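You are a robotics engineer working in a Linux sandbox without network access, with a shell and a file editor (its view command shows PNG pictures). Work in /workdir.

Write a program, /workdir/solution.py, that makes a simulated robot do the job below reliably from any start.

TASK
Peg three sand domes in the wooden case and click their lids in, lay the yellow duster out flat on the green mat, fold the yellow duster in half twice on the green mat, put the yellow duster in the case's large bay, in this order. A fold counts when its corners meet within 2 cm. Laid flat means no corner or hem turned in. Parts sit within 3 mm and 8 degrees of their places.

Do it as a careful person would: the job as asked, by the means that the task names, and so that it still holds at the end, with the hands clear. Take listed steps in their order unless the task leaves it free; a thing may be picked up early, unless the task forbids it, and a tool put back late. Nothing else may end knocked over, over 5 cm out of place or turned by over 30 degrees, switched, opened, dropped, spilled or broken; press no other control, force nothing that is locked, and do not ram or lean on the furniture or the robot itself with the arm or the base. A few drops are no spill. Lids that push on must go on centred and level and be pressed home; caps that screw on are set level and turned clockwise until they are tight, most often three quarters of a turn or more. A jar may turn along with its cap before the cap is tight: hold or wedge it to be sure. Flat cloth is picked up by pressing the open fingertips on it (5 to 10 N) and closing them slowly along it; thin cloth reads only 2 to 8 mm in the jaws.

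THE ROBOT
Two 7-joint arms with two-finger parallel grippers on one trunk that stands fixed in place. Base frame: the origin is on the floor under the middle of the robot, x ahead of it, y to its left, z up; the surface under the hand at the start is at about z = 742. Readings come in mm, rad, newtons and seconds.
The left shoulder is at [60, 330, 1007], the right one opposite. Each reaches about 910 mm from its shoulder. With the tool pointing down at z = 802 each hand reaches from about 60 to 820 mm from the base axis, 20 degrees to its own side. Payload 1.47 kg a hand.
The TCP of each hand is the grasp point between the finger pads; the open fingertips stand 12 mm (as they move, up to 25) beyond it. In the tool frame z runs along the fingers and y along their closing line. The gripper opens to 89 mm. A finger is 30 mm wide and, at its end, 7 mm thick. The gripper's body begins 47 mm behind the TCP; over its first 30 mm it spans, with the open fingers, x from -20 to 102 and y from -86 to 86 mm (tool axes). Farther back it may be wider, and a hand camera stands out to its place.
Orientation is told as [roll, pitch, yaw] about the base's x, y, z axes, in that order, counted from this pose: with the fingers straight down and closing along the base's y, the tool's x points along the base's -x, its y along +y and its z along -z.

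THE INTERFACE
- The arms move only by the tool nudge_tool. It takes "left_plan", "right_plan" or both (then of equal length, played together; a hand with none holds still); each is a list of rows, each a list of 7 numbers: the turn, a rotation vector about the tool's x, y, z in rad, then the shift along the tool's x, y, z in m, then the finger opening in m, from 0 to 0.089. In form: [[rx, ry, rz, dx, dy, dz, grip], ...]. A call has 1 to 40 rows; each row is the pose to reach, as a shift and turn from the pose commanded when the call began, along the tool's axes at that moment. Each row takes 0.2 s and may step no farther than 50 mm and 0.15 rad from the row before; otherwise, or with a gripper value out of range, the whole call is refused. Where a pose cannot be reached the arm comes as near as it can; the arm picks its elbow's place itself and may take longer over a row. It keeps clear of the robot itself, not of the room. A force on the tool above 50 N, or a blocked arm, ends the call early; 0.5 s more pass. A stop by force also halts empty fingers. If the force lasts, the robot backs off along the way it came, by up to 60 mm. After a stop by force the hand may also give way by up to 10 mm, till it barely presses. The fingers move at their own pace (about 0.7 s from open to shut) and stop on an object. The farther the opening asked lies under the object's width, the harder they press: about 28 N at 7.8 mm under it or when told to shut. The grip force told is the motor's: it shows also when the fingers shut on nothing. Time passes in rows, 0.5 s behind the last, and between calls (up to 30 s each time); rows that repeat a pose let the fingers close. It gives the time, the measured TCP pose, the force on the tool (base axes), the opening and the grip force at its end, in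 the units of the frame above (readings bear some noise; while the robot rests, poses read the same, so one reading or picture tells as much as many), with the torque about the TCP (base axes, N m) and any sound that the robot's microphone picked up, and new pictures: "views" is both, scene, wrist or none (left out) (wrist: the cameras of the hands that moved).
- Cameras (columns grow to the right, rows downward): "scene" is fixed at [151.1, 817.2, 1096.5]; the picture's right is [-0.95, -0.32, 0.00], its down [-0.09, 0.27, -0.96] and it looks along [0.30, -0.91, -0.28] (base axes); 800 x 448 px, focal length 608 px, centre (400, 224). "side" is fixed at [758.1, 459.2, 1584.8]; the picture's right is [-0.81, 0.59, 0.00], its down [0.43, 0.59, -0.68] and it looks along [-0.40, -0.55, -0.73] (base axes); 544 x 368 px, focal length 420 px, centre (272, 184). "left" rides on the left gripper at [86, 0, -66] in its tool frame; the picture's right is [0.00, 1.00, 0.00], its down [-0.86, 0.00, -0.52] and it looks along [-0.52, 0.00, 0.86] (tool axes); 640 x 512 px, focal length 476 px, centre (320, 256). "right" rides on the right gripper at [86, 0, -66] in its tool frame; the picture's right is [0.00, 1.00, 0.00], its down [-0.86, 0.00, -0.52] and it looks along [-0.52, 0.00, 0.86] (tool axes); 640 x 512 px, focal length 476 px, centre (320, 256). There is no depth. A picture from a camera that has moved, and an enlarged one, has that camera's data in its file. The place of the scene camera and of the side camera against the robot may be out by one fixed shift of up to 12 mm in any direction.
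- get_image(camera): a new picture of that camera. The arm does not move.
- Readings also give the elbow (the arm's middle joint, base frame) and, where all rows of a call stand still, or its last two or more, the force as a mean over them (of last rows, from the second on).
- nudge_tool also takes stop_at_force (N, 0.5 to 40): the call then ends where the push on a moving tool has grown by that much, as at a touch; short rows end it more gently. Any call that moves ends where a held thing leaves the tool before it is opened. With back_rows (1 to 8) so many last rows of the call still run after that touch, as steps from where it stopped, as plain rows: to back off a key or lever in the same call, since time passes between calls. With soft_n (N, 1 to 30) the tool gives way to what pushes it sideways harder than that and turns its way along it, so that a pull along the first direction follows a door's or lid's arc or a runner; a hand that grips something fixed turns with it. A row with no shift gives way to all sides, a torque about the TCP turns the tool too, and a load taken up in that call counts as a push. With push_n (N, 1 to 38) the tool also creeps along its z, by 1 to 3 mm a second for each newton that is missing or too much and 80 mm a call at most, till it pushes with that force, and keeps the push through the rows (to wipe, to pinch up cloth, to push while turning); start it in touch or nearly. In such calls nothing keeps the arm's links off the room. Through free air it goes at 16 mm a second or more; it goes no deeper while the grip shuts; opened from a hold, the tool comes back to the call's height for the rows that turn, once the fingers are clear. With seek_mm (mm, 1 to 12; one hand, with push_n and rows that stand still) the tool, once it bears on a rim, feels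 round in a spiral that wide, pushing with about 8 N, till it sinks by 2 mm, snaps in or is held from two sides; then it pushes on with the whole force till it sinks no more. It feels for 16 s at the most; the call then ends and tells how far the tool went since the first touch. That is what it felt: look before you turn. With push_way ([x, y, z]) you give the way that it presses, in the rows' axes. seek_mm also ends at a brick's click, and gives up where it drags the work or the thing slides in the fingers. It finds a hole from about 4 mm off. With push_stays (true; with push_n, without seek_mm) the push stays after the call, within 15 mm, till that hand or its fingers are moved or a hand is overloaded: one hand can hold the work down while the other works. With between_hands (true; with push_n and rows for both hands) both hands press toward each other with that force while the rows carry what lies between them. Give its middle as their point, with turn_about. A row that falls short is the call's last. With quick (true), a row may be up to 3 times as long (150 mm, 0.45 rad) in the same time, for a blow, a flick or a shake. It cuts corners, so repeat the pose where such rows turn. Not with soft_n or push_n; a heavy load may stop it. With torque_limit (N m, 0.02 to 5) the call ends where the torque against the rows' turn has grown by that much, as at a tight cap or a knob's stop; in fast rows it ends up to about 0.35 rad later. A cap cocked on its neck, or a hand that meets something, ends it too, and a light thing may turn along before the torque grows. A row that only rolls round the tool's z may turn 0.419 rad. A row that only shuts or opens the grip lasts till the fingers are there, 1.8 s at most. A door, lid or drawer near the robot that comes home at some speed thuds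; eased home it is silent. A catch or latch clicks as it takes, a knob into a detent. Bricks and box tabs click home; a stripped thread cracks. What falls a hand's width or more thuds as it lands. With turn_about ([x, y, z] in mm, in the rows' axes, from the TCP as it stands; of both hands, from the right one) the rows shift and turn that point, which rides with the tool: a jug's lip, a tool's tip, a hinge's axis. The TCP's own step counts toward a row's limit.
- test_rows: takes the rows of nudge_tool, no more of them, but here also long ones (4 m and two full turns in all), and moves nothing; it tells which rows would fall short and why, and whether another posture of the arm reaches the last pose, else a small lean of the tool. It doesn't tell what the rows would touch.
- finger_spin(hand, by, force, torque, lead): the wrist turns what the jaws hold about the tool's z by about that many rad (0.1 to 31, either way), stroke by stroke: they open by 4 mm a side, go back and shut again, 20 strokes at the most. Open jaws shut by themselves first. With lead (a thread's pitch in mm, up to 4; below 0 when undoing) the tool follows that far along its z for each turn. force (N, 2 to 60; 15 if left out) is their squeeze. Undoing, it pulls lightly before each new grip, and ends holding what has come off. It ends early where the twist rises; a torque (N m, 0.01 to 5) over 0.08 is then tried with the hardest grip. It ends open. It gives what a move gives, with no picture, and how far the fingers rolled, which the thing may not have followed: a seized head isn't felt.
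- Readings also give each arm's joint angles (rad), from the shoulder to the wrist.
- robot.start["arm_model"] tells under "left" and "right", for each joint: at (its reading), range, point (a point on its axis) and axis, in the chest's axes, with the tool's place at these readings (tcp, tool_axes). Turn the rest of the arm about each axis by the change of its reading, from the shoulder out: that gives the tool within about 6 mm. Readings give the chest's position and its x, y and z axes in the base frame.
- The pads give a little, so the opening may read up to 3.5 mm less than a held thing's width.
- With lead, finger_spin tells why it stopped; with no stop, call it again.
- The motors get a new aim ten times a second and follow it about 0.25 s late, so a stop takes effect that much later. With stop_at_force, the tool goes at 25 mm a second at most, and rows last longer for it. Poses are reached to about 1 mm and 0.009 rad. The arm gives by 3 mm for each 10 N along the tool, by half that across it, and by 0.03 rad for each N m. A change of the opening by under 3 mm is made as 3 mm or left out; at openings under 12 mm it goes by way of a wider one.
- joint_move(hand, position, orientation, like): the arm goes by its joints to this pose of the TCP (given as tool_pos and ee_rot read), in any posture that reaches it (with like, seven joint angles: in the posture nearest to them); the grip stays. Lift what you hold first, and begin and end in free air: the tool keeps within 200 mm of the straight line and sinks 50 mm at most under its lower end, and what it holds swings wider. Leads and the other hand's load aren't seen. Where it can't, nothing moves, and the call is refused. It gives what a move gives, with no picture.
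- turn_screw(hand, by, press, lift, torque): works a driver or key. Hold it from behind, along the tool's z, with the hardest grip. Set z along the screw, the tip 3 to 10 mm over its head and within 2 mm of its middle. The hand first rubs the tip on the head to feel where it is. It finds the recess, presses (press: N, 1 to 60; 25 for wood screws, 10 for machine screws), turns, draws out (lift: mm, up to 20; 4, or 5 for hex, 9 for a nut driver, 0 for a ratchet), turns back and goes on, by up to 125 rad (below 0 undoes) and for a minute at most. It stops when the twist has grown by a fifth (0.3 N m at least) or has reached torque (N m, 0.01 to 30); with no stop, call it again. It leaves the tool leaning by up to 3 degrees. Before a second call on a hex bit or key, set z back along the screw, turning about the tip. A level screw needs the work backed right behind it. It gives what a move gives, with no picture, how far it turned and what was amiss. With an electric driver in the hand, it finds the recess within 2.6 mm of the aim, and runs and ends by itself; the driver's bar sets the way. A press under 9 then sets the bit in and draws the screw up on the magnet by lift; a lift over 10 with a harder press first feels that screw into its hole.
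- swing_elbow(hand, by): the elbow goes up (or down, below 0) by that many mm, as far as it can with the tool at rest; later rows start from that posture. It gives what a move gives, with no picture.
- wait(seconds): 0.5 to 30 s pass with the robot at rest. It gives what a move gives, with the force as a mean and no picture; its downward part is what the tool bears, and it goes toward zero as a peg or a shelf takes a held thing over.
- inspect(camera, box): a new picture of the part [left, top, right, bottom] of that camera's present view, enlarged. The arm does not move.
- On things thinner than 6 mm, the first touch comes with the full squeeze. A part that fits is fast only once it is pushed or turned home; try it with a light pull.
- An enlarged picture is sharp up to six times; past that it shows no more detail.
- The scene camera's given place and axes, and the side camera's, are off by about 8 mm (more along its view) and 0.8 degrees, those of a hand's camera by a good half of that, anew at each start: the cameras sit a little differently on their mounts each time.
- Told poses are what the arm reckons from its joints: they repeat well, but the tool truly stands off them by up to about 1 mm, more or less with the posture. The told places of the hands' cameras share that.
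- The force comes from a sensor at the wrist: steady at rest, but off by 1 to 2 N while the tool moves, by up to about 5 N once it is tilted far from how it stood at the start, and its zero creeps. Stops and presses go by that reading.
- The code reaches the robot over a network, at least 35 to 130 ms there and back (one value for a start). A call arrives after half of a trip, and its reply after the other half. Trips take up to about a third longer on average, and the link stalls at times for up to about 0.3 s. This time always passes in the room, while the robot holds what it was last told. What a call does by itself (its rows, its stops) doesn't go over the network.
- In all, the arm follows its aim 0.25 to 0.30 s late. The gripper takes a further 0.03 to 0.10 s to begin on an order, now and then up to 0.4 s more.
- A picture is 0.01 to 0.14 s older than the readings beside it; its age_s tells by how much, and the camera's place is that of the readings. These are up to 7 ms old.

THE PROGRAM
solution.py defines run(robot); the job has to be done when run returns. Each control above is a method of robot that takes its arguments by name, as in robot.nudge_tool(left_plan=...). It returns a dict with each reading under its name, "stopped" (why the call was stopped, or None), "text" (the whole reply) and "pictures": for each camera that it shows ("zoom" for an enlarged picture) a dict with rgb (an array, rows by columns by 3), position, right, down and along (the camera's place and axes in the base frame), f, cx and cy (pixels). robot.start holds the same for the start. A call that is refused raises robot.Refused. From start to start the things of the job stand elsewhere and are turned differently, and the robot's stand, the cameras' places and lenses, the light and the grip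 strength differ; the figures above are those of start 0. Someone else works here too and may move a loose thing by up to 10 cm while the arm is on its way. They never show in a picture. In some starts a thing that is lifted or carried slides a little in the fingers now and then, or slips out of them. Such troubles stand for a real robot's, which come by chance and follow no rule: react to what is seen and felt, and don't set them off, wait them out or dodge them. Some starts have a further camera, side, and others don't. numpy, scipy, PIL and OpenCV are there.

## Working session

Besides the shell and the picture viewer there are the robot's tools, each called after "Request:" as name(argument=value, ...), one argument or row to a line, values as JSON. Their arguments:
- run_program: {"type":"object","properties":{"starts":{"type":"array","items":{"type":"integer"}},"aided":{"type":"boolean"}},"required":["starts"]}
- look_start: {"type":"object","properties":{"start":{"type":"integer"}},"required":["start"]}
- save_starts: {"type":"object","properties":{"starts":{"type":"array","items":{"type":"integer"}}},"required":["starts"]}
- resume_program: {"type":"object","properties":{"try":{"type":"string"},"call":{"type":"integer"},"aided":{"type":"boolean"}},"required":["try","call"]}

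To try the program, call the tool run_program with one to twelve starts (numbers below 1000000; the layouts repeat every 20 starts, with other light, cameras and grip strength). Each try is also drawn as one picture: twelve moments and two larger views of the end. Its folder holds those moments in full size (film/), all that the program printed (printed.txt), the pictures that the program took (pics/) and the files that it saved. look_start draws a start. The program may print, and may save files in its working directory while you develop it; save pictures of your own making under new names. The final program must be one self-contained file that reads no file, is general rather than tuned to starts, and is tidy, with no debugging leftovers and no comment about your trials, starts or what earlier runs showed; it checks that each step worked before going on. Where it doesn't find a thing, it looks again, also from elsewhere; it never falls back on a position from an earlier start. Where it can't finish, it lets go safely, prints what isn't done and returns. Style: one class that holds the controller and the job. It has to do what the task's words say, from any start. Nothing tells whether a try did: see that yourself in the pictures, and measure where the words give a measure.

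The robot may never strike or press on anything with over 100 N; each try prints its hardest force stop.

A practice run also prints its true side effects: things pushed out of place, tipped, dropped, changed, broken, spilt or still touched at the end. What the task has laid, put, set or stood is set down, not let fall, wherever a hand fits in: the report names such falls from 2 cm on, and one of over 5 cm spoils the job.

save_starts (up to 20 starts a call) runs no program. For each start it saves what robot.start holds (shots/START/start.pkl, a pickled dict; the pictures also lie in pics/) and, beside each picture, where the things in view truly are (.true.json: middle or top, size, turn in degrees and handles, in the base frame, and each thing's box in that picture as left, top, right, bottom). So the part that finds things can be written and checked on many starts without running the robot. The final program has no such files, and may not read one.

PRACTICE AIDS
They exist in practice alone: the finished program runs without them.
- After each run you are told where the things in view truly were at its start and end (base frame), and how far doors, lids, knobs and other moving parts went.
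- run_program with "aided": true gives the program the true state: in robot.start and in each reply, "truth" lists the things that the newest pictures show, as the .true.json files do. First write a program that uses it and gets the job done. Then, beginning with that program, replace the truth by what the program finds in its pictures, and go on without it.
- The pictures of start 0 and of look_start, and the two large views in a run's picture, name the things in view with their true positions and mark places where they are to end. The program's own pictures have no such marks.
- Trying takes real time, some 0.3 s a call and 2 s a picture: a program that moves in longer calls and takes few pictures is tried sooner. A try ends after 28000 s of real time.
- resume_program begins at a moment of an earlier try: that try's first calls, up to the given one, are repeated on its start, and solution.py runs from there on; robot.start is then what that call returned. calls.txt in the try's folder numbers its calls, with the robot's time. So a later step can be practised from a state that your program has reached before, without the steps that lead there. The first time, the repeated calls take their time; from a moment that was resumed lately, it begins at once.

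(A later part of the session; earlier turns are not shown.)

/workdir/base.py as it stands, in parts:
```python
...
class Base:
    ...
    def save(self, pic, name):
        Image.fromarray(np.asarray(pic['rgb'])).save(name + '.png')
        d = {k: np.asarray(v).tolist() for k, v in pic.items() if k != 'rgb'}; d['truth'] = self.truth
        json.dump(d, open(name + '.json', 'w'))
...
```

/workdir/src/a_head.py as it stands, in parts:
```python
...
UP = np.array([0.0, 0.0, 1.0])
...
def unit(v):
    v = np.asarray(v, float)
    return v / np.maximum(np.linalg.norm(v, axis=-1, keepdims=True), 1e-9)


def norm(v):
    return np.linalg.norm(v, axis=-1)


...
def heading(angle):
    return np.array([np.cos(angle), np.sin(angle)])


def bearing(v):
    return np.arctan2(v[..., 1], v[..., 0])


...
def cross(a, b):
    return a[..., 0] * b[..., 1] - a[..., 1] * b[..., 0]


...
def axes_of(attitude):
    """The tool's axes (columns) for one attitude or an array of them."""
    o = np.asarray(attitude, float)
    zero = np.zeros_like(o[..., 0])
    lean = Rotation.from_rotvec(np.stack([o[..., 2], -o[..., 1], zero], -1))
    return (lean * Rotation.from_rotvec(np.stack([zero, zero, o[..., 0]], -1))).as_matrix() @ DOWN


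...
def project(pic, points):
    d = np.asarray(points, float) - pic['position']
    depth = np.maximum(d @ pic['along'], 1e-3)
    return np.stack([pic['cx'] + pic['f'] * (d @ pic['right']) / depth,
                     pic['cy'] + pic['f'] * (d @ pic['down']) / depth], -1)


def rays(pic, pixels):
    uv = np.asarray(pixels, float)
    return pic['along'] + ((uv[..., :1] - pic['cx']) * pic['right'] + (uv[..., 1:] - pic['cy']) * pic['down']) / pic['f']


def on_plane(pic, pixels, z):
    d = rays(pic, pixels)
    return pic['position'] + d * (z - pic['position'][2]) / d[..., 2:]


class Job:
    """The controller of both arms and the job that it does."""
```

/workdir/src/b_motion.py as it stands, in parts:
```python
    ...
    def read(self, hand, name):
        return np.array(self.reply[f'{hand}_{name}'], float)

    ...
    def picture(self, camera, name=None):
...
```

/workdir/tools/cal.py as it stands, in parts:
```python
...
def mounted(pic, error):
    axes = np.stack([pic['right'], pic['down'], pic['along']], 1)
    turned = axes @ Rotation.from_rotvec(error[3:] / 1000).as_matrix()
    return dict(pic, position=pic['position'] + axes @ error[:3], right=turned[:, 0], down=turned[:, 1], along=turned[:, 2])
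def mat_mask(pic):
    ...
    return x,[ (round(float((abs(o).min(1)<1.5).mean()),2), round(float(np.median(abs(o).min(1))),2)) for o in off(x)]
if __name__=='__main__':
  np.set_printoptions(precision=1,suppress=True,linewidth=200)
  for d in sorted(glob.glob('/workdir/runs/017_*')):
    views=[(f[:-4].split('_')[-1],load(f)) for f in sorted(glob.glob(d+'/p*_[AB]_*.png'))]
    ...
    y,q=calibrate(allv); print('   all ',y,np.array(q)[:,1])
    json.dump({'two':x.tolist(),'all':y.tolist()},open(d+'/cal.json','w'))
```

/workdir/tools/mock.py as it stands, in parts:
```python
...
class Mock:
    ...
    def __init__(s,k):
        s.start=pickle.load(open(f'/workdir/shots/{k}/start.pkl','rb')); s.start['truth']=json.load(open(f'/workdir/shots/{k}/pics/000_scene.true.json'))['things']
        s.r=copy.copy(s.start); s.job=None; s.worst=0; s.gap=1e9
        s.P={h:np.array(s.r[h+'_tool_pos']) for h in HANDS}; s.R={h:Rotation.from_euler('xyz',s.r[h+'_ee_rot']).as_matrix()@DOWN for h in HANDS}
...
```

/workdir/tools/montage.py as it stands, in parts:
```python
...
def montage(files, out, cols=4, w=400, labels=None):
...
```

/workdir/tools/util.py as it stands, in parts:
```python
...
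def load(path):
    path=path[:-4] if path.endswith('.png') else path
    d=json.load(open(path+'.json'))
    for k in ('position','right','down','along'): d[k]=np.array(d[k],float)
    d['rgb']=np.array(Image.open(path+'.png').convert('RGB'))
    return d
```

View /workdir/tmp/a.png

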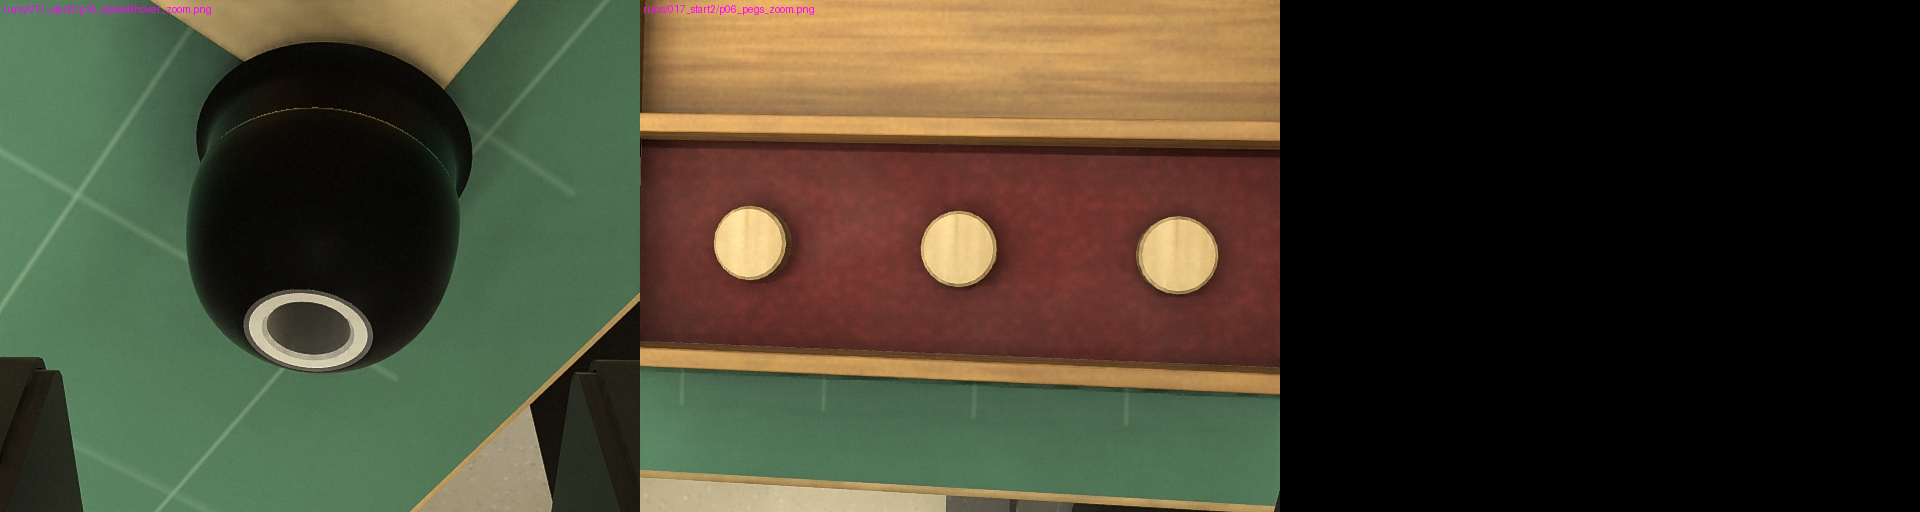

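```bash
cd /workdir; cat > src/a_solid.py <<'EOF'
def sphere_points(count):
    k = np.arange(count) + 0.5
    z = 1 - 2 * k / count
    return np.c_[np.sqrt(1 - z * z)[:, None] * heading(2.39996 * k).T, z]


def turned(kind, parts, rings, tilt, step):
    """A turned thing: convex parts as (radius, height) from its middle, its creases, the most that it may lie
    tilted, and the spacing of the points that stand for its edges."""
    axes = sphere_points(360)
    return SimpleNamespace(kind=kind, parts=[np.array(p, float) for p in parts], rings=rings, step=step, outlines={},
                           axes=np.r_[[UP], axes[axes[:, 2] > np.cos(tilt)]], radius=max(r for p in parts for r, _ in p))


LID = turned('lid', [[(5.5, -6.7), (5.5, -0.4)], [(7.0, -0.4), (7.0, 0.4)], [(5.9, 0.4), (5.9, 1.6), (5.4, 2.4), (4.2, 2.8)]],
             [(5.5, -6.7), (7.0, -0.4), (7.0, 0.4), (5.9, 0.4)], np.pi, 0.8)
DOME = turned('dome', [[(20.5, -18), (20.5, -16.5)], [(18, -16.5), (18, -6), (17.6, 0), (16, 6), (13, 12), (10, 16), (7.6, 18)]],
              [(7.2, 18), (5.4, 18)], 0.5, 1.8)
PEG = turned('peg', [[(12.5, -8), (12.5, -1), (11.5, 0)]], [(11.5, 0)], 0, 1.5)


EOF
cat > src/c_fit.py <<'EOF'

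    # ------------------------------------------------------------------ fitting turned things to pictures

    @staticmethod
    def outline(solid, slant):
        """The edges of an upright solid that show from (sin slant, 0, cos slant): points and their tangents."""
        key = round(slant / 0.04)
        if key not in solid.outlines:
            eye = np.array([np.sin(key * 0.04), 0, np.cos(key * 0.04)])
            turn = np.linspace(0, 2 * np.pi, 181)
            out = np.outer(np.cos(turn), np.cross([0, 1, 0], eye)) + np.outer(np.sin(turn), [0, 1, 0])
            loops = [np.c_[r * heading(turn).T, np.full(len(turn), z)] for r, z in solid.rings]
            for part in solid.parts:
                r, z = part[np.argmax(np.c_[norm(out[:, :2]), out[:, 2]] @ part.T, 1)].T
                loops.append(np.c_[r[:, None] * unit(out[:, :2]), z])
            points, tangents = [], []
            for loop in loops:
                run = np.r_[0, np.cumsum(norm(np.diff(loop, axis=0)))]
                marks = np.linspace(0, run[-1], int(run[-1] / solid.step), endpoint=False)
                here, ahead, behind = (np.stack([np.interp(marks + d, run, c, period=run[-1]) for c in loop.T], 1)
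                                       for d in (0, 0.3, -0.3))
                fresh = np.all([norm(here[:, None] - p).min(1) > 0.55 * solid.step for p in points] + [marks >= 0], 0)
                points.append(here[fresh] if fresh.any() else here[:1])
                tangents.append((ahead - behind)[fresh] if fresh.any() else (ahead - behind)[:1])
            points, tangents = np.concatenate(points), unit(np.concatenate(tangents))
            ray = points[:, None] + np.linspace(0.3, 2.5 * solid.radius, 70)[:, None] * eye
            hidden = sum((norm(ray[..., :2]) < np.interp(ray[..., 2], p[:, 1], p[:, 0], 0, 0) - 0.1).any(1) for p in solid.parts)
            solid.outlines[key] = points[hidden == 0], tangents[hidden == 0]
        return solid.outlines[key]

    def edges_of(self, solid, pic, centre, axis):
        """A solid's edges as offsets from its middle, their pixels, and their normals in the picture."""
        eye = unit(pic['position'] - centre)
        side = unit(np.cross(axis, eye + 1e-5))
        frame = np.stack([np.cross(side, axis), side, axis])
        points, tangents = (v @ frame for v in self.outline(solid, np.arccos(np.clip(eye @ axis, -1, 1))))
        pixels = project(pic, centre + points)
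        return points, pixels, unit(project(pic, centre + points + 0.1 * tangents) - pixels) @ [[0, 1], [-1, 0]]

    def likely_poses(self, solid, pics, guess, reach):
        """Tries the solid at every tilt and at every shift within reach; gives the best few (middle, axis)."""
        scores, sights = 0, []
        for pic in pics:
            cell = 0.4 * solid.step
            size, half = pic['f'] * cell / norm(guess - pic['position']), int(reach / cell)
            small = cv2.resize(np.sqrt(pic['rgb'].astype(np.float32)), None, None, 1 / size, 1 / size, cv2.INTER_AREA)
            dx, dy = (cv2.Sobel(small, -1, *d) / 8 for d in ((1, 0), (0, 1)))
            slopes = np.stack([norm(dx * np.cos(a) + dy * np.sin(a)) for a in np.arange(8) * np.pi / 8])
            sharp = np.maximum(slopes - 0.7 * np.roll(slopes, 4, 0), 0)
            pad = half + int(1.5 * solid.radius / cell) + 3
            marks = np.pad(sharp / (sharp + 0.35) - 0.3, ((0, 0), (pad, pad), (pad, pad)))
            windows = np.lib.stride_tricks.sliding_window_view(marks, (2 * half + 1,) * 2, (1, 2))
            best, pixels = [], []
            for axis in solid.axes:
                _, uv, normals = self.edges_of(solid, pic, guess, axis)
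                u, v = np.clip(np.round((uv + 0.5) / size - 0.5).astype(int) + pad - half, 0, np.array(windows.shape[2:0:-1]) - 1).T
                votes = windows[np.round(bearing(normals) * 8 / np.pi).astype(int) % 8, v, u].sum(0)
                best.append(votes.max())
                pixels.append((np.array(np.unravel_index(votes.argmax(), votes.shape))[::-1] - half) * size)
            scores = scores + np.array(best)
            sights.append(unit(rays(pic, project(pic, guess) + np.array(pixels))))
        found = []
        for k in np.argsort(-scores):
            if len(found) < 5 and all(solid.axes[k] @ axis < 0.96 for _, axis in found):
                across = [np.eye(3) - np.outer(s[k], s[k]) for s in sights]
                centre = np.linalg.solve(sum(across) + 1e-3 * np.eye(3), sum(a @ p['position'] for a, p in zip(across, pics)) + 1e-3 * guess)
                found.append((centre, solid.axes[k]))
        return found

    def refine(self, solid, pics, centre, axis, give=(5.0, 5.0, 5.0), tilt_give=0.3):
        """Draws a solid's pose onto the pictures' edges, from a pose that is right within give (mm) and tilt_give."""
        images = [cv2.GaussianBlur(np.sqrt(pic['rgb'].astype(np.float32)), (0, 0), 1.0) for pic in pics]
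        first, first_axis = centre, axis
        for reach in solid.step * np.array([1.2, 1.0, 0.7, 0.5, 0.35, 0.25, 0.2, 0.2]):
            rows = [np.c_[np.diag(1 / np.array(give)), np.zeros((3, 3)), (first - centre) / give],
                    np.c_[np.zeros((3, 3)), np.eye(3), np.cross(axis, first_axis)] / tilt_give,
                    np.r_[0, 0, 0, 100 * axis, 0][None]]
            matches = []
            for pic, image in zip(pics, images):
                points, pixels, normals = self.edges_of(solid, pic, centre, axis)
                depth = (centre + points - pic['position']) @ pic['along']
                scale = pic['f'] / depth.mean()
                steps = np.linspace(-2, 2, 33) * reach
                lines = (pixels[:, None] + normals[:, None] * steps[:, None] * scale).astype(np.float32)
                gap = (normals[:, None] * max(1.0, 0.08 * solid.step * scale)).astype(np.float32)
                jump = norm(cv2.remap(image, lines + gap, None, cv2.INTER_LINEAR, borderMode=cv2.BORDER_REPLICATE)
                            - cv2.remap(image, lines - gap, None, cv2.INTER_LINEAR, borderMode=cv2.BORDER_REPLICATE))
                peak = np.zeros_like(jump)
                peak[:, 1:-1] = (jump[:, 1:-1] >= np.maximum(jump[:, :-2], jump[:, 2:])) * jump[:, 1:-1]
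                merit = peak ** 2 / (peak ** 2 + 0.6 ** 2) * np.exp(-(steps / reach) ** 2)
                off, weight = steps[merit.argmax(1)], merit.max(1)
                ray = rays(pic, pixels)
                across = normals[:, :1] * pic['right'] + normals[:, 1:] * pic['down']
                across = across - pic['along'] * (across * ray).sum(1, keepdims=True)
                rows.append(np.c_[across, np.cross(points, across), off] * np.sqrt(weight)[:, None] / (2 * reach))
                matches.append(weight)
            rows = np.concatenate(rows)
            move = np.linalg.lstsq(rows[:, :6], rows[:, 6], rcond=None)[0]
            centre, axis = centre + move[:3], Rotation.from_rotvec(move[3:]).apply(axis)
        return SimpleNamespace(solid=solid, centre=centre, axis=axis, tilt=np.arccos(np.clip(axis[2], -1, 1)),
                               match=min(m.mean() for m in matches), score=sum((m - 0.25).sum() for m in matches))

    def fit(self, solid, pics, guess, reach):
        """The pose of a solid that lies within reach of guess, and how well its edges match the pictures."""
        return max((self.refine(solid, pics, *pose) for pose in self.likely_poses(solid, pics, guess, reach)), key=lambda f: f.score)
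EOF
python3 - <<'EOF'
s=open('/workdir/src/a_head.py').read()
i=s.index('class Job:')
open('/workdir/src/a_head.py','w').write(s[:i]); open('/workdir/src/b_job.py','w').write(s[i:])
EOF
cat > tools/build.sh <<'EOF'
#!/bin/bash
# build.sh experiment-file
cd /workdir/src; cat a_head.py a_solid.py b_job.py b_motion.py c_vision.py c_fit.py $(ls d_*.py 2>/dev/null) e_cloth.py z_debug.py $1 > ../solution.py; python3 -c "import ast;ast.parse(open('/workdir/solution.py').read())"
EOF
tools/build.sh x_survey.py
cat > tools/fits.py <<'EOF'
from cal import *
from montage import montage
import pickle
J=Job.__new__(Job)
def ld(f,x):
    p=load(f); p['cx']-=0.5; p['cy']-=0.5; return mounted(p,np.array(x[:6]))
def data(which='all',pat='017_*'):
  for d in sorted(glob.glob('/workdir/runs/'+pat)):
    x=json.load(open(d+'/cal.json'))[which]; k=int(d.split('start')[1])
    T=[t for t in json.load(open(f'/workdir/shots/{k}/pics/000_scene.true.json'))['things'] if t['name'].endswith(('dome','lid'))]
    for i,t in enumerate(T):
        yield k,i,t,[ld(glob.glob(d+f'/*{i}{v}_zoom.png')[0],x) for v in('top','hover')]
def draw(f,pic):
    im=pic['rgb'].copy(); _,uv,_=J.edges_of(f.solid,pic,f.centre,f.axis)
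    for p in uv: cv2.circle(im,tuple(np.round(p*8).astype(int)),16,(255,0,0),-1,cv2.LINE_AA,3)
    c=project(pic,f.centre); h=1.35*f.solid.radius*pic['f']/norm(f.centre-pic['position'])
    return Image.fromarray(im).crop(tuple(int(v) for v in (*(c-h),*(c+h))))
if __name__=='__main__':
  np.set_printoptions(precision=1,suppress=True,linewidth=200); ims=[];lab=[];out=[]
  rng=np.random.default_rng(0)
  for k,i,t,pics in data(sys.argv[2]):
    if not t['name'].endswith(sys.argv[1]): continue
    s=LID if sys.argv[1]=='lid' else DOME; t0=time.time()
    f=J.fit(s,pics,np.array(t['centre'])+rng.uniform(-2,2,3),6)
    print(k,i,f.centre-t['centre'],'tilt',t['tilt'],round(np.degrees(f.tilt),1),'match %.2f %.0f'%(f.match,f.score),round(time.time()-t0,1))
    ims+=[draw(f,p) for p in pics]; lab+=[f'{k} {i}']*2; out.append((k,i,f.centre,f.axis))
  montage(ims[:40],'/workdir/tmp/a.png',8,240,lab); pickle.dump(out,open(f'/workdir/tmp/{sys.argv[1]}.pkl','wb'))
EOF
cd tools; python3 fits.py dome all; cp ../tmp/a.png ../tmp/b.png; python3 fits.py lid all
```

```text
0 0 [-2.8  0.5 -3.7] tilt 0 14.7 match 0.40 55 0.2
0 1 [-1.9 -0.6  6.5] tilt 0 9.5 match 0.34 57 0.1
0 2 [ 3.9 -0.5 14. ] tilt 0 17.2 match 0.41 63 0.1
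11 0 [-2.4  1.2  4.5] tilt 14 1.8 match 0.37 46 0.1
11 1 [ 2.9 -1.7 12.5] tilt 0 16.1 match 0.39 56 0.1
11 2 [-1.   0.3 -3.9] tilt 0 2.7 match 0.36 42 0.1
13 0 [-2.6  0.3  4.6] tilt 0 10.4 match 0.37 50 0.1
13 1 [ 3.6 -7.  15.8] tilt 0 20.0 match 0.39 56 0.1
13 2 [ 4.  -0.1 13.2] tilt 0 17.7 match 0.45 82 0.1
16 0 [ 2.6  2.1 -0.1] tilt 16 17.0 match 0.34 37 0.1
16 1 [-3.6 -2.2 -6.4] tilt 17 28.7 match 0.39 58 0.1
16 2 [1.4 1.7 0.9] tilt 17 11.1 match 0.37 51 0.1
17 0 [-0.2  0.1  5.2] tilt 0 10.2 match 0.36 45 0.1
17 1 [-1.8 -0.3 -1.5] tilt 0 1.7 match 0.36 46 0.1
17 2 [-3.  -1.2  3.9] tilt 0 22.8 match 0.32 42 0.1
19 0 [ 1.7 -2.3  4.1] tilt 0 15.5 match 0.36 47 0.1
19 1 [1.  0.5 0.3] tilt 0 1.7 match 0.39 51 0.1
19 2 [ 2.2 -0.6  0.4] tilt 19 18.1 match 0.34 39 0.1
2 0 [-1.7  0.4 -1. ] tilt 16 15.7 match 0.33 47 0.1
2 1 [-1.1  1.1  2.8] tilt 0 5.6 match 0.35 51 0.1
2 2 [-4.4 -3.  -3.7] tilt 19 27.0 match 0.37 55 0.1
6 0 [ 1.2  0.7 -2.2] tilt 16 21.4 match 0.34 36 0.1
6 1 [-0.3  2.9  1. ] tilt 15 12.5 match 0.35 37 0.1
6 2 [ 1.7 -1.8 10.7] tilt 0 14.5 match 0.33 39 0.1
9 0 [-2.3  0.2  4.1] tilt 17 3.9 match 0.34 37 0.1
9 1 [0.5 1.9 5.3] tilt 16 14.0 match 0.37 54 0.1
9 2 [ 0.2 -0.2  0.2] tilt 0 4.0 match 0.33 36 0.1
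0 3 [-1.2  1.   0.3] tilt 0 10.8 match 0.40 59 0.8
0 4 [-0.9  0.3  1.5] tilt 0 8.9 match 0.40 48 0.4
0 5 [-0.5  0.1 -0. ] tilt 0 8.1 match 0.41 61 0.4
11 3 [-0.4  1.3  1.1] tilt 0 9.8 match 0.29 42 0.4
11 4 [0.  1.4 0.7] tilt 0 17.6 match 0.39 62 0.4
11 5 [-0.5  0.7  0.5] tilt 74 72.2 match 0.52 89 0.4
13 3 [-0.1 -1.2  3.1] tilt 9 13.7 match 0.49 83 0.4
13 4 [-0.3  0.1 -0.3] tilt 129 129.8 match 0.29 45 0.4
13 5 [-0.2 -0.   1.8] tilt 0 7.3 match 0.39 65 0.4
16 3 [1.7 1.2 1.5] tilt 0 4.4 match 0.48 82 0.4
16 4 [ 1.9  0.4 -0.1] tilt 148 147.5 match 0.50 102 0.4
16 5 [1.2 0.8 2.2] tilt 0 16.0 match 0.35 58 0.4
17 3 [ 0.  -0.7  1.3] tilt 0 8.1 match 0.42 66 0.4
17 4 [-0.2 -0.8  0.5] tilt 74 72.5 match 0.48 82 0.4
17 5 [-0.2  0.  -0.4] tilt 148 146.1 match 0.43 82 0.4
19 3 [0.2 0.1 2. ] tilt 0 12.2 match 0.34 68 0.4
19 4 [-0.3  0.8  1.1] tilt 0 5.0 match 0.48 79 0.4
19 5 [-0.6 -0.1  1.7] tilt 74 74.1 match 0.26 41 0.4
2 3 [0.4 0.2 0.6] tilt 129 129.2 match 0.57 117 0.4
2 4 [0.2 0.8 2.5] tilt 0 12.0 match 0.48 91 0.4
2 5 [-0.8  1.1  0.7] tilt 0 14.1 match 0.42 67 0.4
6 3 [1.1 0.5 1.6] tilt 0 12.7 match 0.42 76 0.4
6 4 [0.6 0.8 0.1] tilt 0 15.0 match 0.38 55 0.4
6 5 [1.9 0.5 3.4] tilt 0 6.8 match 0.43 71 0.4
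9 3 [0.2 0.6 0.9] tilt 0 4.9 match 0.46 68 0.4
9 4 [0.6 0.2 2.8] tilt 0 7.3 match 0.44 67 0.4
9 5 [-0.1  0.4  1.3] tilt 0 11.5 match 0.35 49 0.4
```

View /workdir/tmp/a.png

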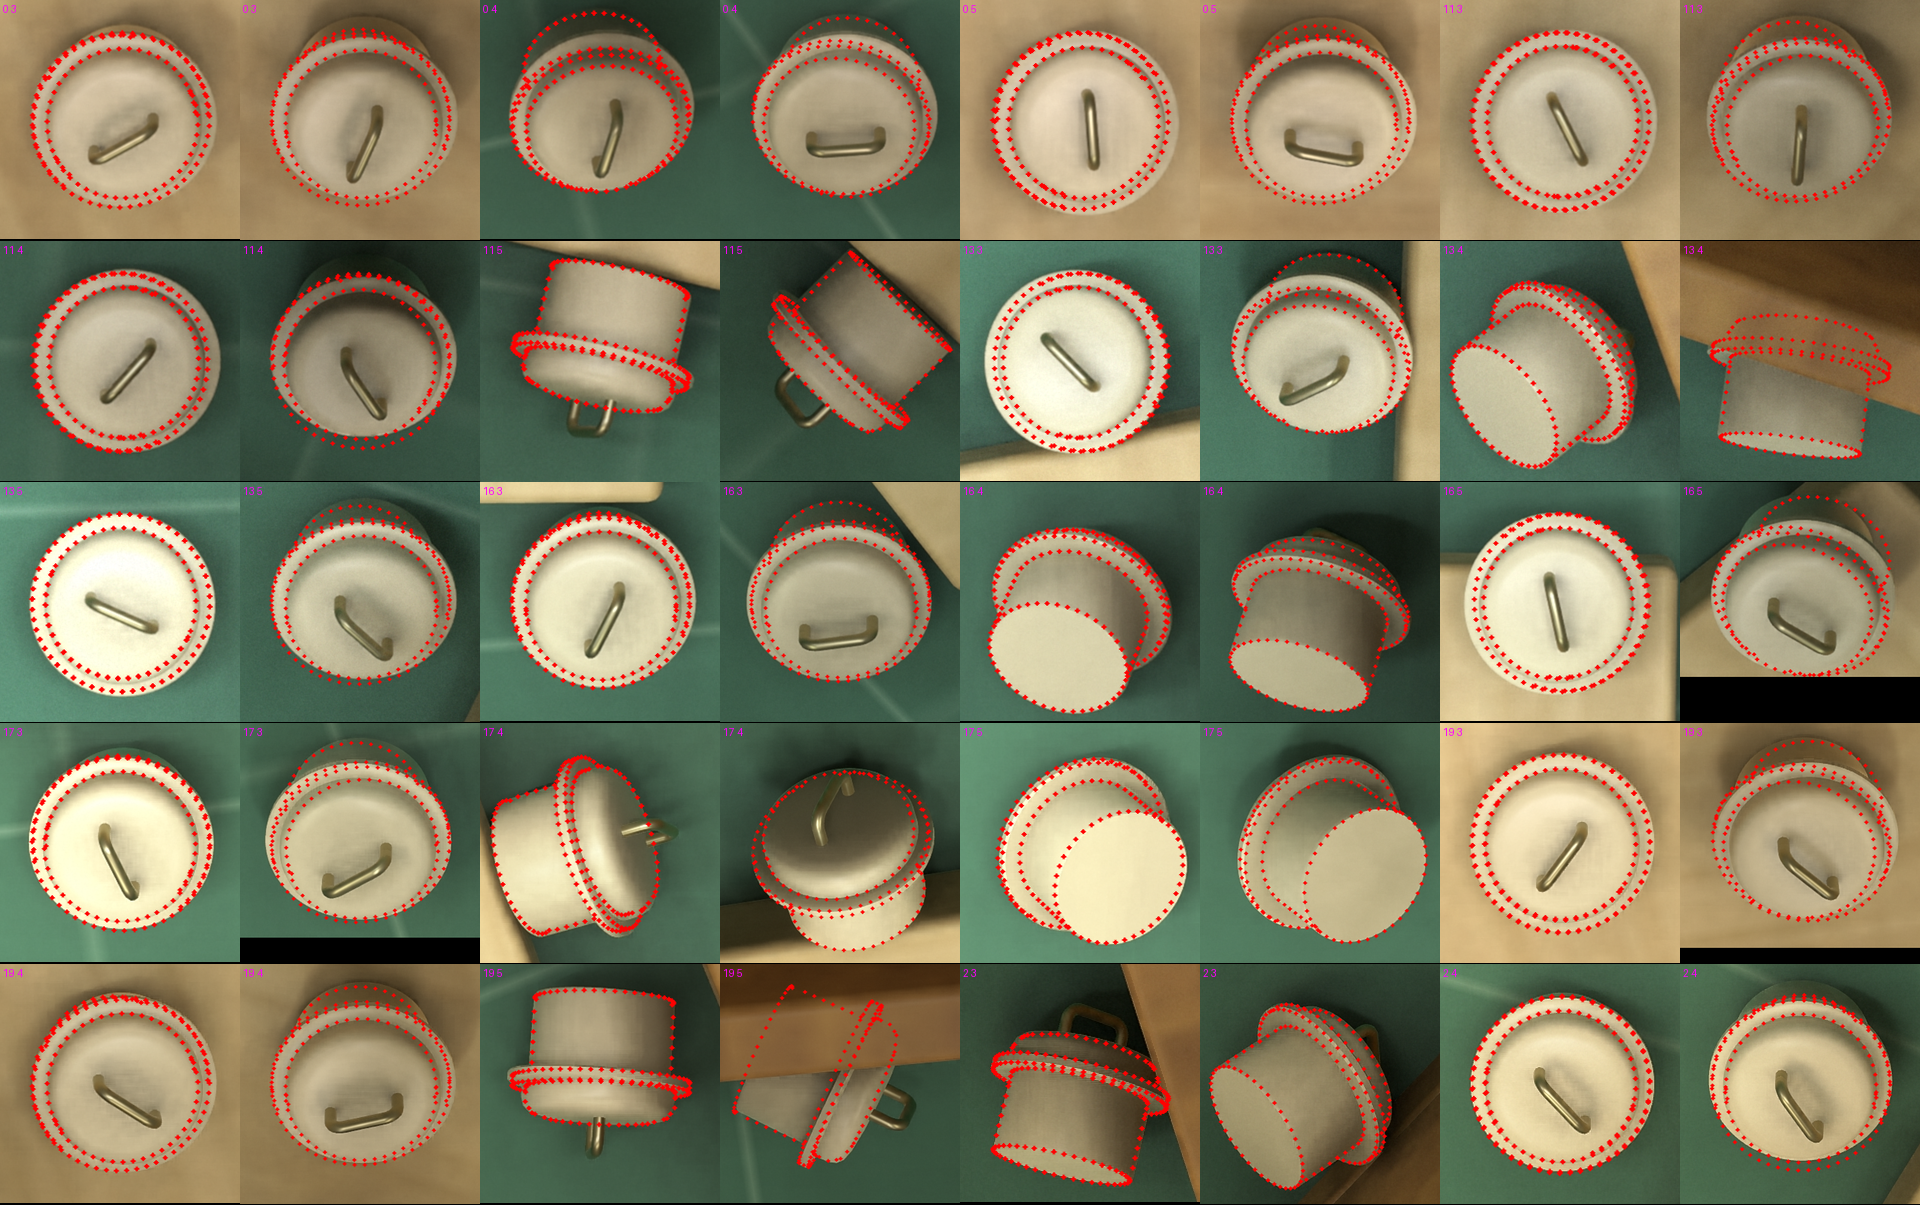

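```bash
cd /workdir/tools; cat > prof.py <<'EOF'
from fits import *
np.set_printoptions(precision=2,suppress=True,linewidth=220)
def collar(p,c):
    g=cv2.GaussianBlur(p['rgb'].astype(np.float32).mean(2),(0,0),0.8); uv=project(p,c+[0,0,18]); s=p['f']/norm(c-p['position'])
    m=np.zeros(g.shape,np.uint8); cv2.circle(m,tuple(uv.astype(int)),int(11*s),1,-1)
    th=0.62*np.percentile(g[m>0],90)
    cs=cv2.findContours(((g>th)&(m>0)).astype(np.uint8),cv2.RETR_CCOMP,cv2.CHAIN_APPROX_NONE)[0]
    cs=sorted(cs,key=cv2.contourArea)[::-1][:2]
    return [c_[:,0].astype(float) for c_ in cs]
R=[];zs=np.arange(-18,18.1,1.5)
for k,i,t,pics in data():
    if t['name'].endswith('dome') and t['tilt']==0:
        c=np.array(t['centre'],float); rr=[]; prof=np.full(len(zs),99.); 
        for p in pics:
            out=[]
            for ring in collar(p,c):
                q=on_plane(p,ring,786)[:,:2]; x=least_squares(lambda x:norm(q-x[:2])-x[2],[*q.mean(0),7],loss='soft_l1',f_scale=0.1).x; out.append(x)
            rr.append(np.r_[out[0][:2]-c[:2],out[0][2],out[1][2]])
            g=cv2.GaussianBlur(np.sqrt(p['rgb'].astype(np.float32)).mean(2),(0,0),0.8)
            m=(g<6.3).astype(np.uint8); n,l=cv2.connectedComponents(m); uv=project(p,c+[0,0,0]+axes_of([0,0,0])[:,0]*0).astype(int)
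            cont=max(cv2.findContours(m,cv2.RETR_EXTERNAL,cv2.CHAIN_APPROX_NONE)[0],key=lambda a:cv2.contourArea(a)*(cv2.pointPolygonTest(a,tuple(map(float,uv)),False)>0))[:,0].astype(float)
            for j,z in enumerate(zs): prof[j]=min(prof[j],np.percentile(norm(on_plane(p,cont,768+z)[:,:2]-out[0][:2]),4))
        print(k,i,*rr); R.append(prof)
print(np.c_[zs,np.median(R,0),np.std(R,0)].T)
# lids: radial profile from the top views
for k,i,t,pics in data():
    if t['name'].endswith('lid') and t['tilt']==0 and t['centre'][2]<750:
        p=pics[0]; c=np.array(t['centre'],float); g=cv2.GaussianBlur(np.sqrt(p['rgb'][...,0].astype(np.float32)),(0,0),0.8)
        uv=project(p,c); s=p['f']/norm(c-p['position']); m=np.zeros(g.shape,np.uint8); cv2.circle(m,tuple(uv.astype(int)),int(9*s),1,-1)
        th=(np.percentile(g[m>0],15)+np.percentile(g[m>0],60))/2
        ring=max(cv2.findContours(((g>th)&(m>0)).astype(np.uint8),cv2.RETR_EXTERNAL,cv2.CHAIN_APPROX_NONE)[0],key=cv2.contourArea)[:,0].astype(float)
        q=on_plane(p,ring,749)[:,:2]; x=least_squares(lambda x:norm(q-x[:2])-x[2],[*q.mean(0),7],loss='soft_l1',f_scale=0.1).x; print('lid',k,i,x-[*c[:2],0], 0.5/s)
    if (k,i)==(19,5):
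        p=pics[0]; c=np.array(t['centre'],float); S=40; g=np.mgrid[-400:400,-400:400]/S
        P=c+g[1][...,None]*p['right']+g[0][...,None]*p['down']; im=cv2.remap(p['rgb'],project(p,P).astype(np.float32),None,cv2.INTER_CUBIC)
        im[::S]//=2; im[:,::S]//=2; Image.fromarray(im).save('../tmp/a.png')
EOF
python3 prof.py
```

```text
0 0 [-1.36  0.38  8.31  5.95] [-1.41  0.59  8.3   5.97]
0 1 [-1.33 -0.17  8.33  5.94] [-1.41 -0.1   8.31  5.95]
0 2 [-1.16 -0.44  8.33  5.95] [-0.99 -0.39  8.33  5.99]
11 1 [-0.07  0.73  8.33  5.95] [-0.25  0.76  8.31  6.03]
11 2 [-0.08  0.76  8.33  5.96] [-0.25  0.86  8.31  6.03]
13 0 [-1.08  0.57  8.37  5.92] [-0.86  0.6   8.33  5.94]
13 1 [-0.92  0.53  8.34  5.94] [-0.75  0.75  8.32  5.95]
13 2 [-0.89  0.32  8.36  5.93] [-1.16  0.17  8.33  5.98]
17 0 [-0.55 -0.53  8.31  5.95] [-0.71 -0.68  8.31  6.02]
17 1 [-0.35 -0.64  8.32  5.93] [-0.36 -0.24  8.27  5.94]
17 2 [-0.28 -0.52  8.33  5.93] [-0.65 -0.06  8.3   5.95]
19 0 [-1.13 -0.03  8.26  5.96] [-0.69 -0.46  8.42  6.  ]
19 1 [-0.75  1.04  8.28  5.96] [-0.63 -0.1   8.24  5.91]
2 1 [-0.79  0.82  8.27  5.96] [-1.05  0.45  8.24  5.91]
6 2 [0.51 0.39 8.35 5.94] [0.07 0.73 8.34 5.96]
9 2 [-0.08 -0.02  8.29  5.94] [-0.18  0.26  8.25  5.97]
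[[-18.   -16.5  -15.   -13.5  -12.   -10.5   -9.    -7.5   -6.    -4.5   -3.    -1.5    0.     1.5    3.     4.5    6.     7.5    9.    10.5   12.    13.5   15.    16.5   18.  ]
 [ 14.96  15.5   16.1   16.61  17.2   17.66  17.86  17.98  18.2   18.37  18.49  18.49  18.46  18.38  18.29  18.14  17.97  17.71  17.25  16.37  15.26  14.11  12.96  11.82  10.61]
 [  1.72   1.5    1.28   1.09   0.96   0.86   0.81   0.75   0.69   0.62   0.55   0.48   0.42   0.36   0.32   0.29   0.28   0.27   0.33   0.49   0.55   0.58   0.63   0.64   0.66]]
lid 0 4 [-0.65  0.05  7.34] 0.03939620330254314
lid 11 4 [0.12 0.93 7.29] 0.04154291539806717
lid 13 5 [-0.5  -0.09  7.28] 0.038405137555883116
lid 16 3 [1.5  1.03 7.27] 0.03809208943556162
lid 17 3 [-0.16 -0.62  7.28] 0.037353944950088126
lid 2 4 [-0.26  0.49  7.27] 0.03954117400086252
lid 9 3 [0.11 0.48 7.32] 0.03871707848566188
```

View /workdir/tmp/a.png

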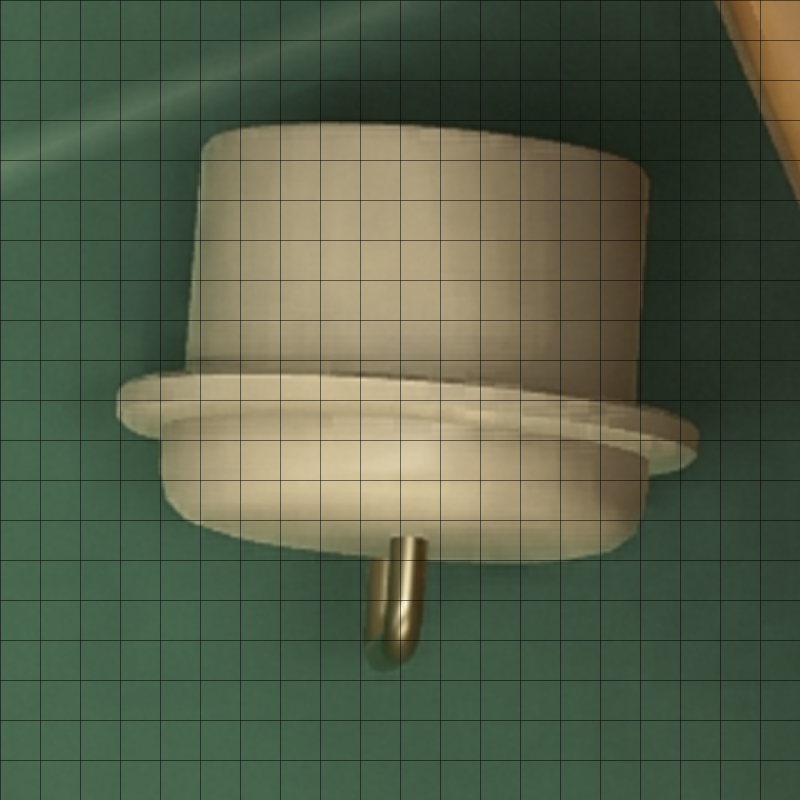

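```bash
cd /workdir; python3 - <<'EOF'
s=open('src/c_fit.py').read()
a=s.index("    def refine"); b=s.index("    def fit(")
s=s[:a]+'''    def refine(self, solid, pics, centre, axis, give=5.0, tilt_give=0.3):
        """Draws a solid's pose onto the pictures' edges, from a pose that is right within give (mm) and tilt_give.
        Each camera may stand a little off its told place."""
        first, first_axis, slips = centre, axis, np.zeros((len(pics), 3))
        for reach in solid.step * np.array([1.2, 1.0, 0.7, 0.5, 0.35, 0.25, 0.2, 0.2]):
            weights = 1 / np.r_[np.broadcast_to(give, 3), [tilt_give] * 3, [0.25] * slips.size]
            rows = [np.c_[np.diag(weights), weights * np.r_[first - centre, np.cross(axis, first_axis), -slips.ravel()]],
                    np.r_[0, 0, 0, 100 * axis, np.zeros(slips.size + 1)][None]]
            matches = []
            for k, pic in enumerate(pics):
                points, pixels, normals = self.edges_of(solid, pic, centre + slips[k], axis)
                scale = pic['f'] / ((centre - pic['position']) @ pic['along'])
                off, weight = self.nearest_edges(pic, pixels, normals, reach * scale, max(1.0, 0.07 * scale))
                across = normals[:, :1] * pic['right'] + normals[:, 1:] * pic['down']
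                across = across - pic['along'] * (across * rays(pic, pixels)).sum(1, keepdims=True)
                rows.append(np.c_[across, np.cross(points, across), np.kron(np.eye(len(pics))[k], across), off / scale]
                            * np.sqrt(weight)[:, None] / (2 * reach))
                matches.append(weight)
            rows = np.concatenate(rows)
            move = np.linalg.lstsq(rows[:, :-1], rows[:, -1], rcond=None)[0]
            centre, axis, slips = centre + move[:3], Rotation.from_rotvec(move[3:6]).apply(axis), slips + move[6:].reshape(-1, 3)
        return SimpleNamespace(solid=solid, centre=centre, axis=axis, tilt=np.arccos(np.clip(axis[2], -1, 1)), slips=slips,
                               match=min(m.mean() for m in matches), score=sum((m - 0.25).sum() for m in matches))

    @staticmethod
    def nearest_edges(pic, pixels, normals, reach, gap):
        """How far along its normal each pixel's nearest edge lies, and how much (0 to 1) that edge is to be trusted."""
        if 'soft' not in pic:
            pic['soft'] = cv2.GaussianBlur(np.sqrt(pic['rgb'].astype(np.float32)), (0, 0), 1.0)
        steps = np.linspace(-2, 2, 33) * reach
        ahead, behind = (cv2.remap(pic['soft'], (pixels[:, None] + normals[:, None] * (steps[:, None] + d)).astype(np.float32),
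                                   None, cv2.INTER_LINEAR, borderMode=cv2.BORDER_REPLICATE) for d in (gap, -gap))
        jump = norm(ahead - behind)
        peak = (jump[:, 1:-1] >= np.maximum(jump[:, :-2], jump[:, 2:])) * jump[:, 1:-1]
        merit = peak ** 2 / (peak ** 2 + 0.6 ** 2) * np.exp(-(steps[1:-1] / reach) ** 2)
        return steps[1 + merit.argmax(1)], merit.max(1)

'''+s[b:]
open('src/c_fit.py','w').write(s)
s=open('src/a_solid.py').read()
s=s[:s.index("LID = ")]+'''LID = turned('lid', [[(5.6, -6.6), (5.6, -0.4)], [(7.3, -0.4), (7.3, 0.4)], [(6.1, 0.4), (6.1, 1.6), (5.5, 2.4), (4.2, 2.8)]],
             [(5.6, -6.6), (7.3, -0.4), (7.3, 0.4), (6.1, 0.4)], np.pi, 0.8)
DOME = turned('dome', [[(20.5, -18), (20.5, -16.5)], [(18.6, -16.5), (18.6, -3), (18.5, 1), (18.1, 5), (17.2, 9), (15.2, 13), (12.2, 16), (9, 18)]],
              [(8.3, 18), (5.95, 18)], 0.5, 1.8)
PEG = turned('peg', [[(12.5, -8), (12.5, -1), (11.5, 0)]], [(11.5, 0)], 0, 1.5)


'''
open('src/a_solid.py','w').write(s)
EOF
tools/build.sh x_survey.py; cd tools; cat > dims.py <<'EOF'
from fits import *
np.set_printoptions(precision=2,suppress=True,linewidth=220)
kind=sys.argv[1]
def make(x):
    if kind=='dome': return turned('dome',[[(x[0],x[1]),(x[0],x[2])],[(x[3],x[2]),(x[3],-3),(x[4],1),(x[5],5),(x[6],9),(x[7],13),(x[8],16),(9,18)]],[(x[9],18),(x[10],18)],0.5,1.8)
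    return turned('lid',[[(x[0],x[1]),(x[0],-x[3])],[(x[2],-x[3]),(x[2],x[3])],[(x[4],x[3]),(x[4],1.6),(x[5],2.4),(4.2,x[6])]],[(x[0],x[1]),(x[2],-x[3]),(x[2],x[3]),(x[4],x[3])],np.pi,0.8)
x=np.array([20.5,-18,-16.5,18.6,18.5,18.1,17.2,15.2,12.2,8.3,5.95] if kind=='dome' else [5.6,-6.6,7.3,0.4,6.1,5.5,2.8])
D=[(t,pics) for k,i,t,pics in data() if t['name'].endswith(kind) and k!=19 and (kind=='lid' or t['tilt']==0)]
s=make(x); F=[J.fit(s,p,np.array(t['centre'],float),3) if t['tilt'] else J.refine(s,p,np.array(t['centre'],float),UP,0.7,0.001) for t,p in D]
def score(x,keep=False):
    s=make(x); G=[J.refine(s,p,f.centre,f.axis if t['tilt'] else UP,(2,2,2 if t['tilt'] or kind=='lid' else 0.05),0.3 if t['tilt'] else 0.001) for (t,p),f in zip(D,F)]
    return np.mean([g.match for g in G])
best=score(x)
for st in ((0.5,0.25,0.12) if kind=='dome' else (0.15,0.07)):
    for i in range(len(x)):
        for sg in (1,-1):
            moved=False
            while True:
                y=x.copy(); y[i]+=sg*st; v=score(y)
                if v>best: best,x,moved=v,y,True
                else: break
            if moved: break
    print(st,x,best)
EOF
(python3 dims.py dome > ../tmp/d1.txt &  python3 dims.py lid; wait; cat ../tmp/d1.txt)
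```

```text
0.15 [ 5.6  -6.75  7.3   0.25  6.1   5.5   2.95] 0.6855714647049105
0.07 [ 5.6  -6.75  7.3   0.25  6.1   5.85  3.16] 0.7098569283840397
0.5 [ 19.   -18.   -18.    19.1   19.    19.6   17.2   15.7   12.2    8.3    6.45] 0.616223769393841
0.25 [ 18.75 -18.   -18.    19.1   19.    19.6   17.2   15.7   12.2    8.3    6.2 ] 0.6758486334811159
0.12 [ 18.75 -18.   -18.    19.1   19.    19.48  17.2   15.7   12.2    8.3    6.32] 0.6902656552998302
```

```bash
cd /workdir/tools; python3 - <<'EOF'
from fits import *
s=turned('dome',[[(20.5,-18),(20.5,-16.5)],[(19.1,-16.5),(19.1,-3),(19.1,1),(18.9,5),(17.6,9),(15.7,13),(12.2,16),(9,18)]],[(8.3,18),(6.3,18)],0.5,1.8)
ims=[]
for k,i,t,pics in data():
    if (k,i) in((2,1),(17,1),(2,0)):
        f=J.refine(s,pics,np.array(t['centre'],float),UP,0.7,0.001) if not t['tilt'] else J.fit(s,pics,np.array(t['centre'],float),5)
        print(f.centre,f.slips)
        for p in pics:
            p['rgb']=(255*(p['rgb']/255)**0.5).astype(np.uint8); ims.append(draw(f,p))
montage(ims,'../tmp/a.png',3,600,['']*6)
EOF
```

```text
[410.587749   278.81191141 768.04041007] [[-0.05307658  0.03355087  0.03313077]
 [ 0.00049355 -0.05754176 -0.02797643]]
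[259.0414549  415.66625698 765.04658677] [[ 0.02055347  0.03315278  0.00427766]
 [-0.01980322 -0.03378082 -0.00359035]]
[331.64616134 307.21509851 768.16932839] [[-0.00871145 -0.0074282   0.01465059]
 [-0.03642103  0.03486423  0.00694742]]
```

View /workdir/tmp/a.png

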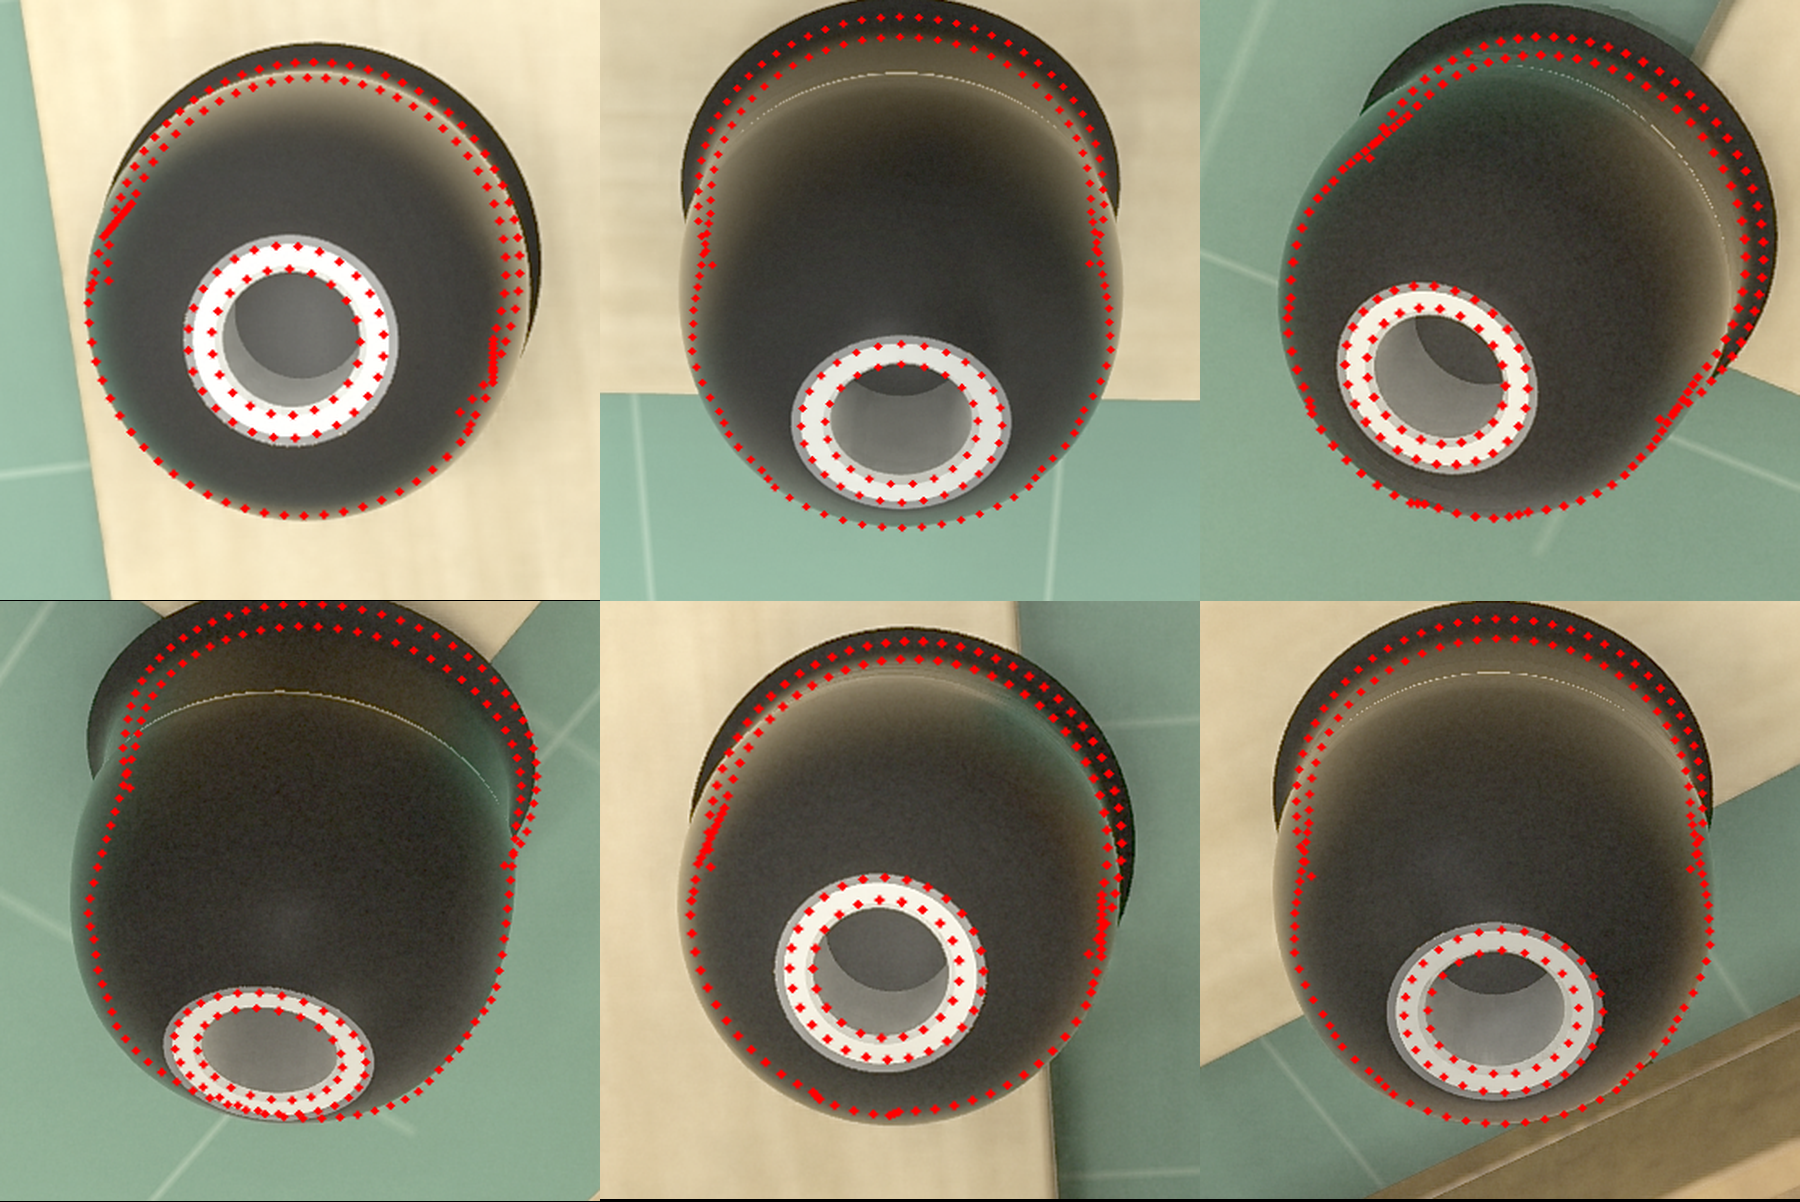

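```bash
cd /workdir/tools; sed -i 's/\[20.5,-18,-16.5,18.6,18.5,18.1,17.2,15.2,12.2,8.3,5.95\]/[22.5,-18,-17,20.5,20.3,19.5,17.9,15.5,12.2,8.3,6.3]/' dims.py; python3 dims.py dome
```

```text
0.5 [ 22.5 -18.5 -13.5  20.5  20.3  19.5  18.4  15.5  12.2   8.3   6.3] 0.7000146238959998
0.25 [ 22.25 -19.   -13.5   20.5   20.3   19.5   18.4   15.75  12.2    8.3    6.3 ] 0.7480726273527843
0.12 [ 22.25 -18.76 -13.5   20.5   20.3   19.62  18.28  15.87  12.2    8.3    6.42] 0.7546908343086454
```

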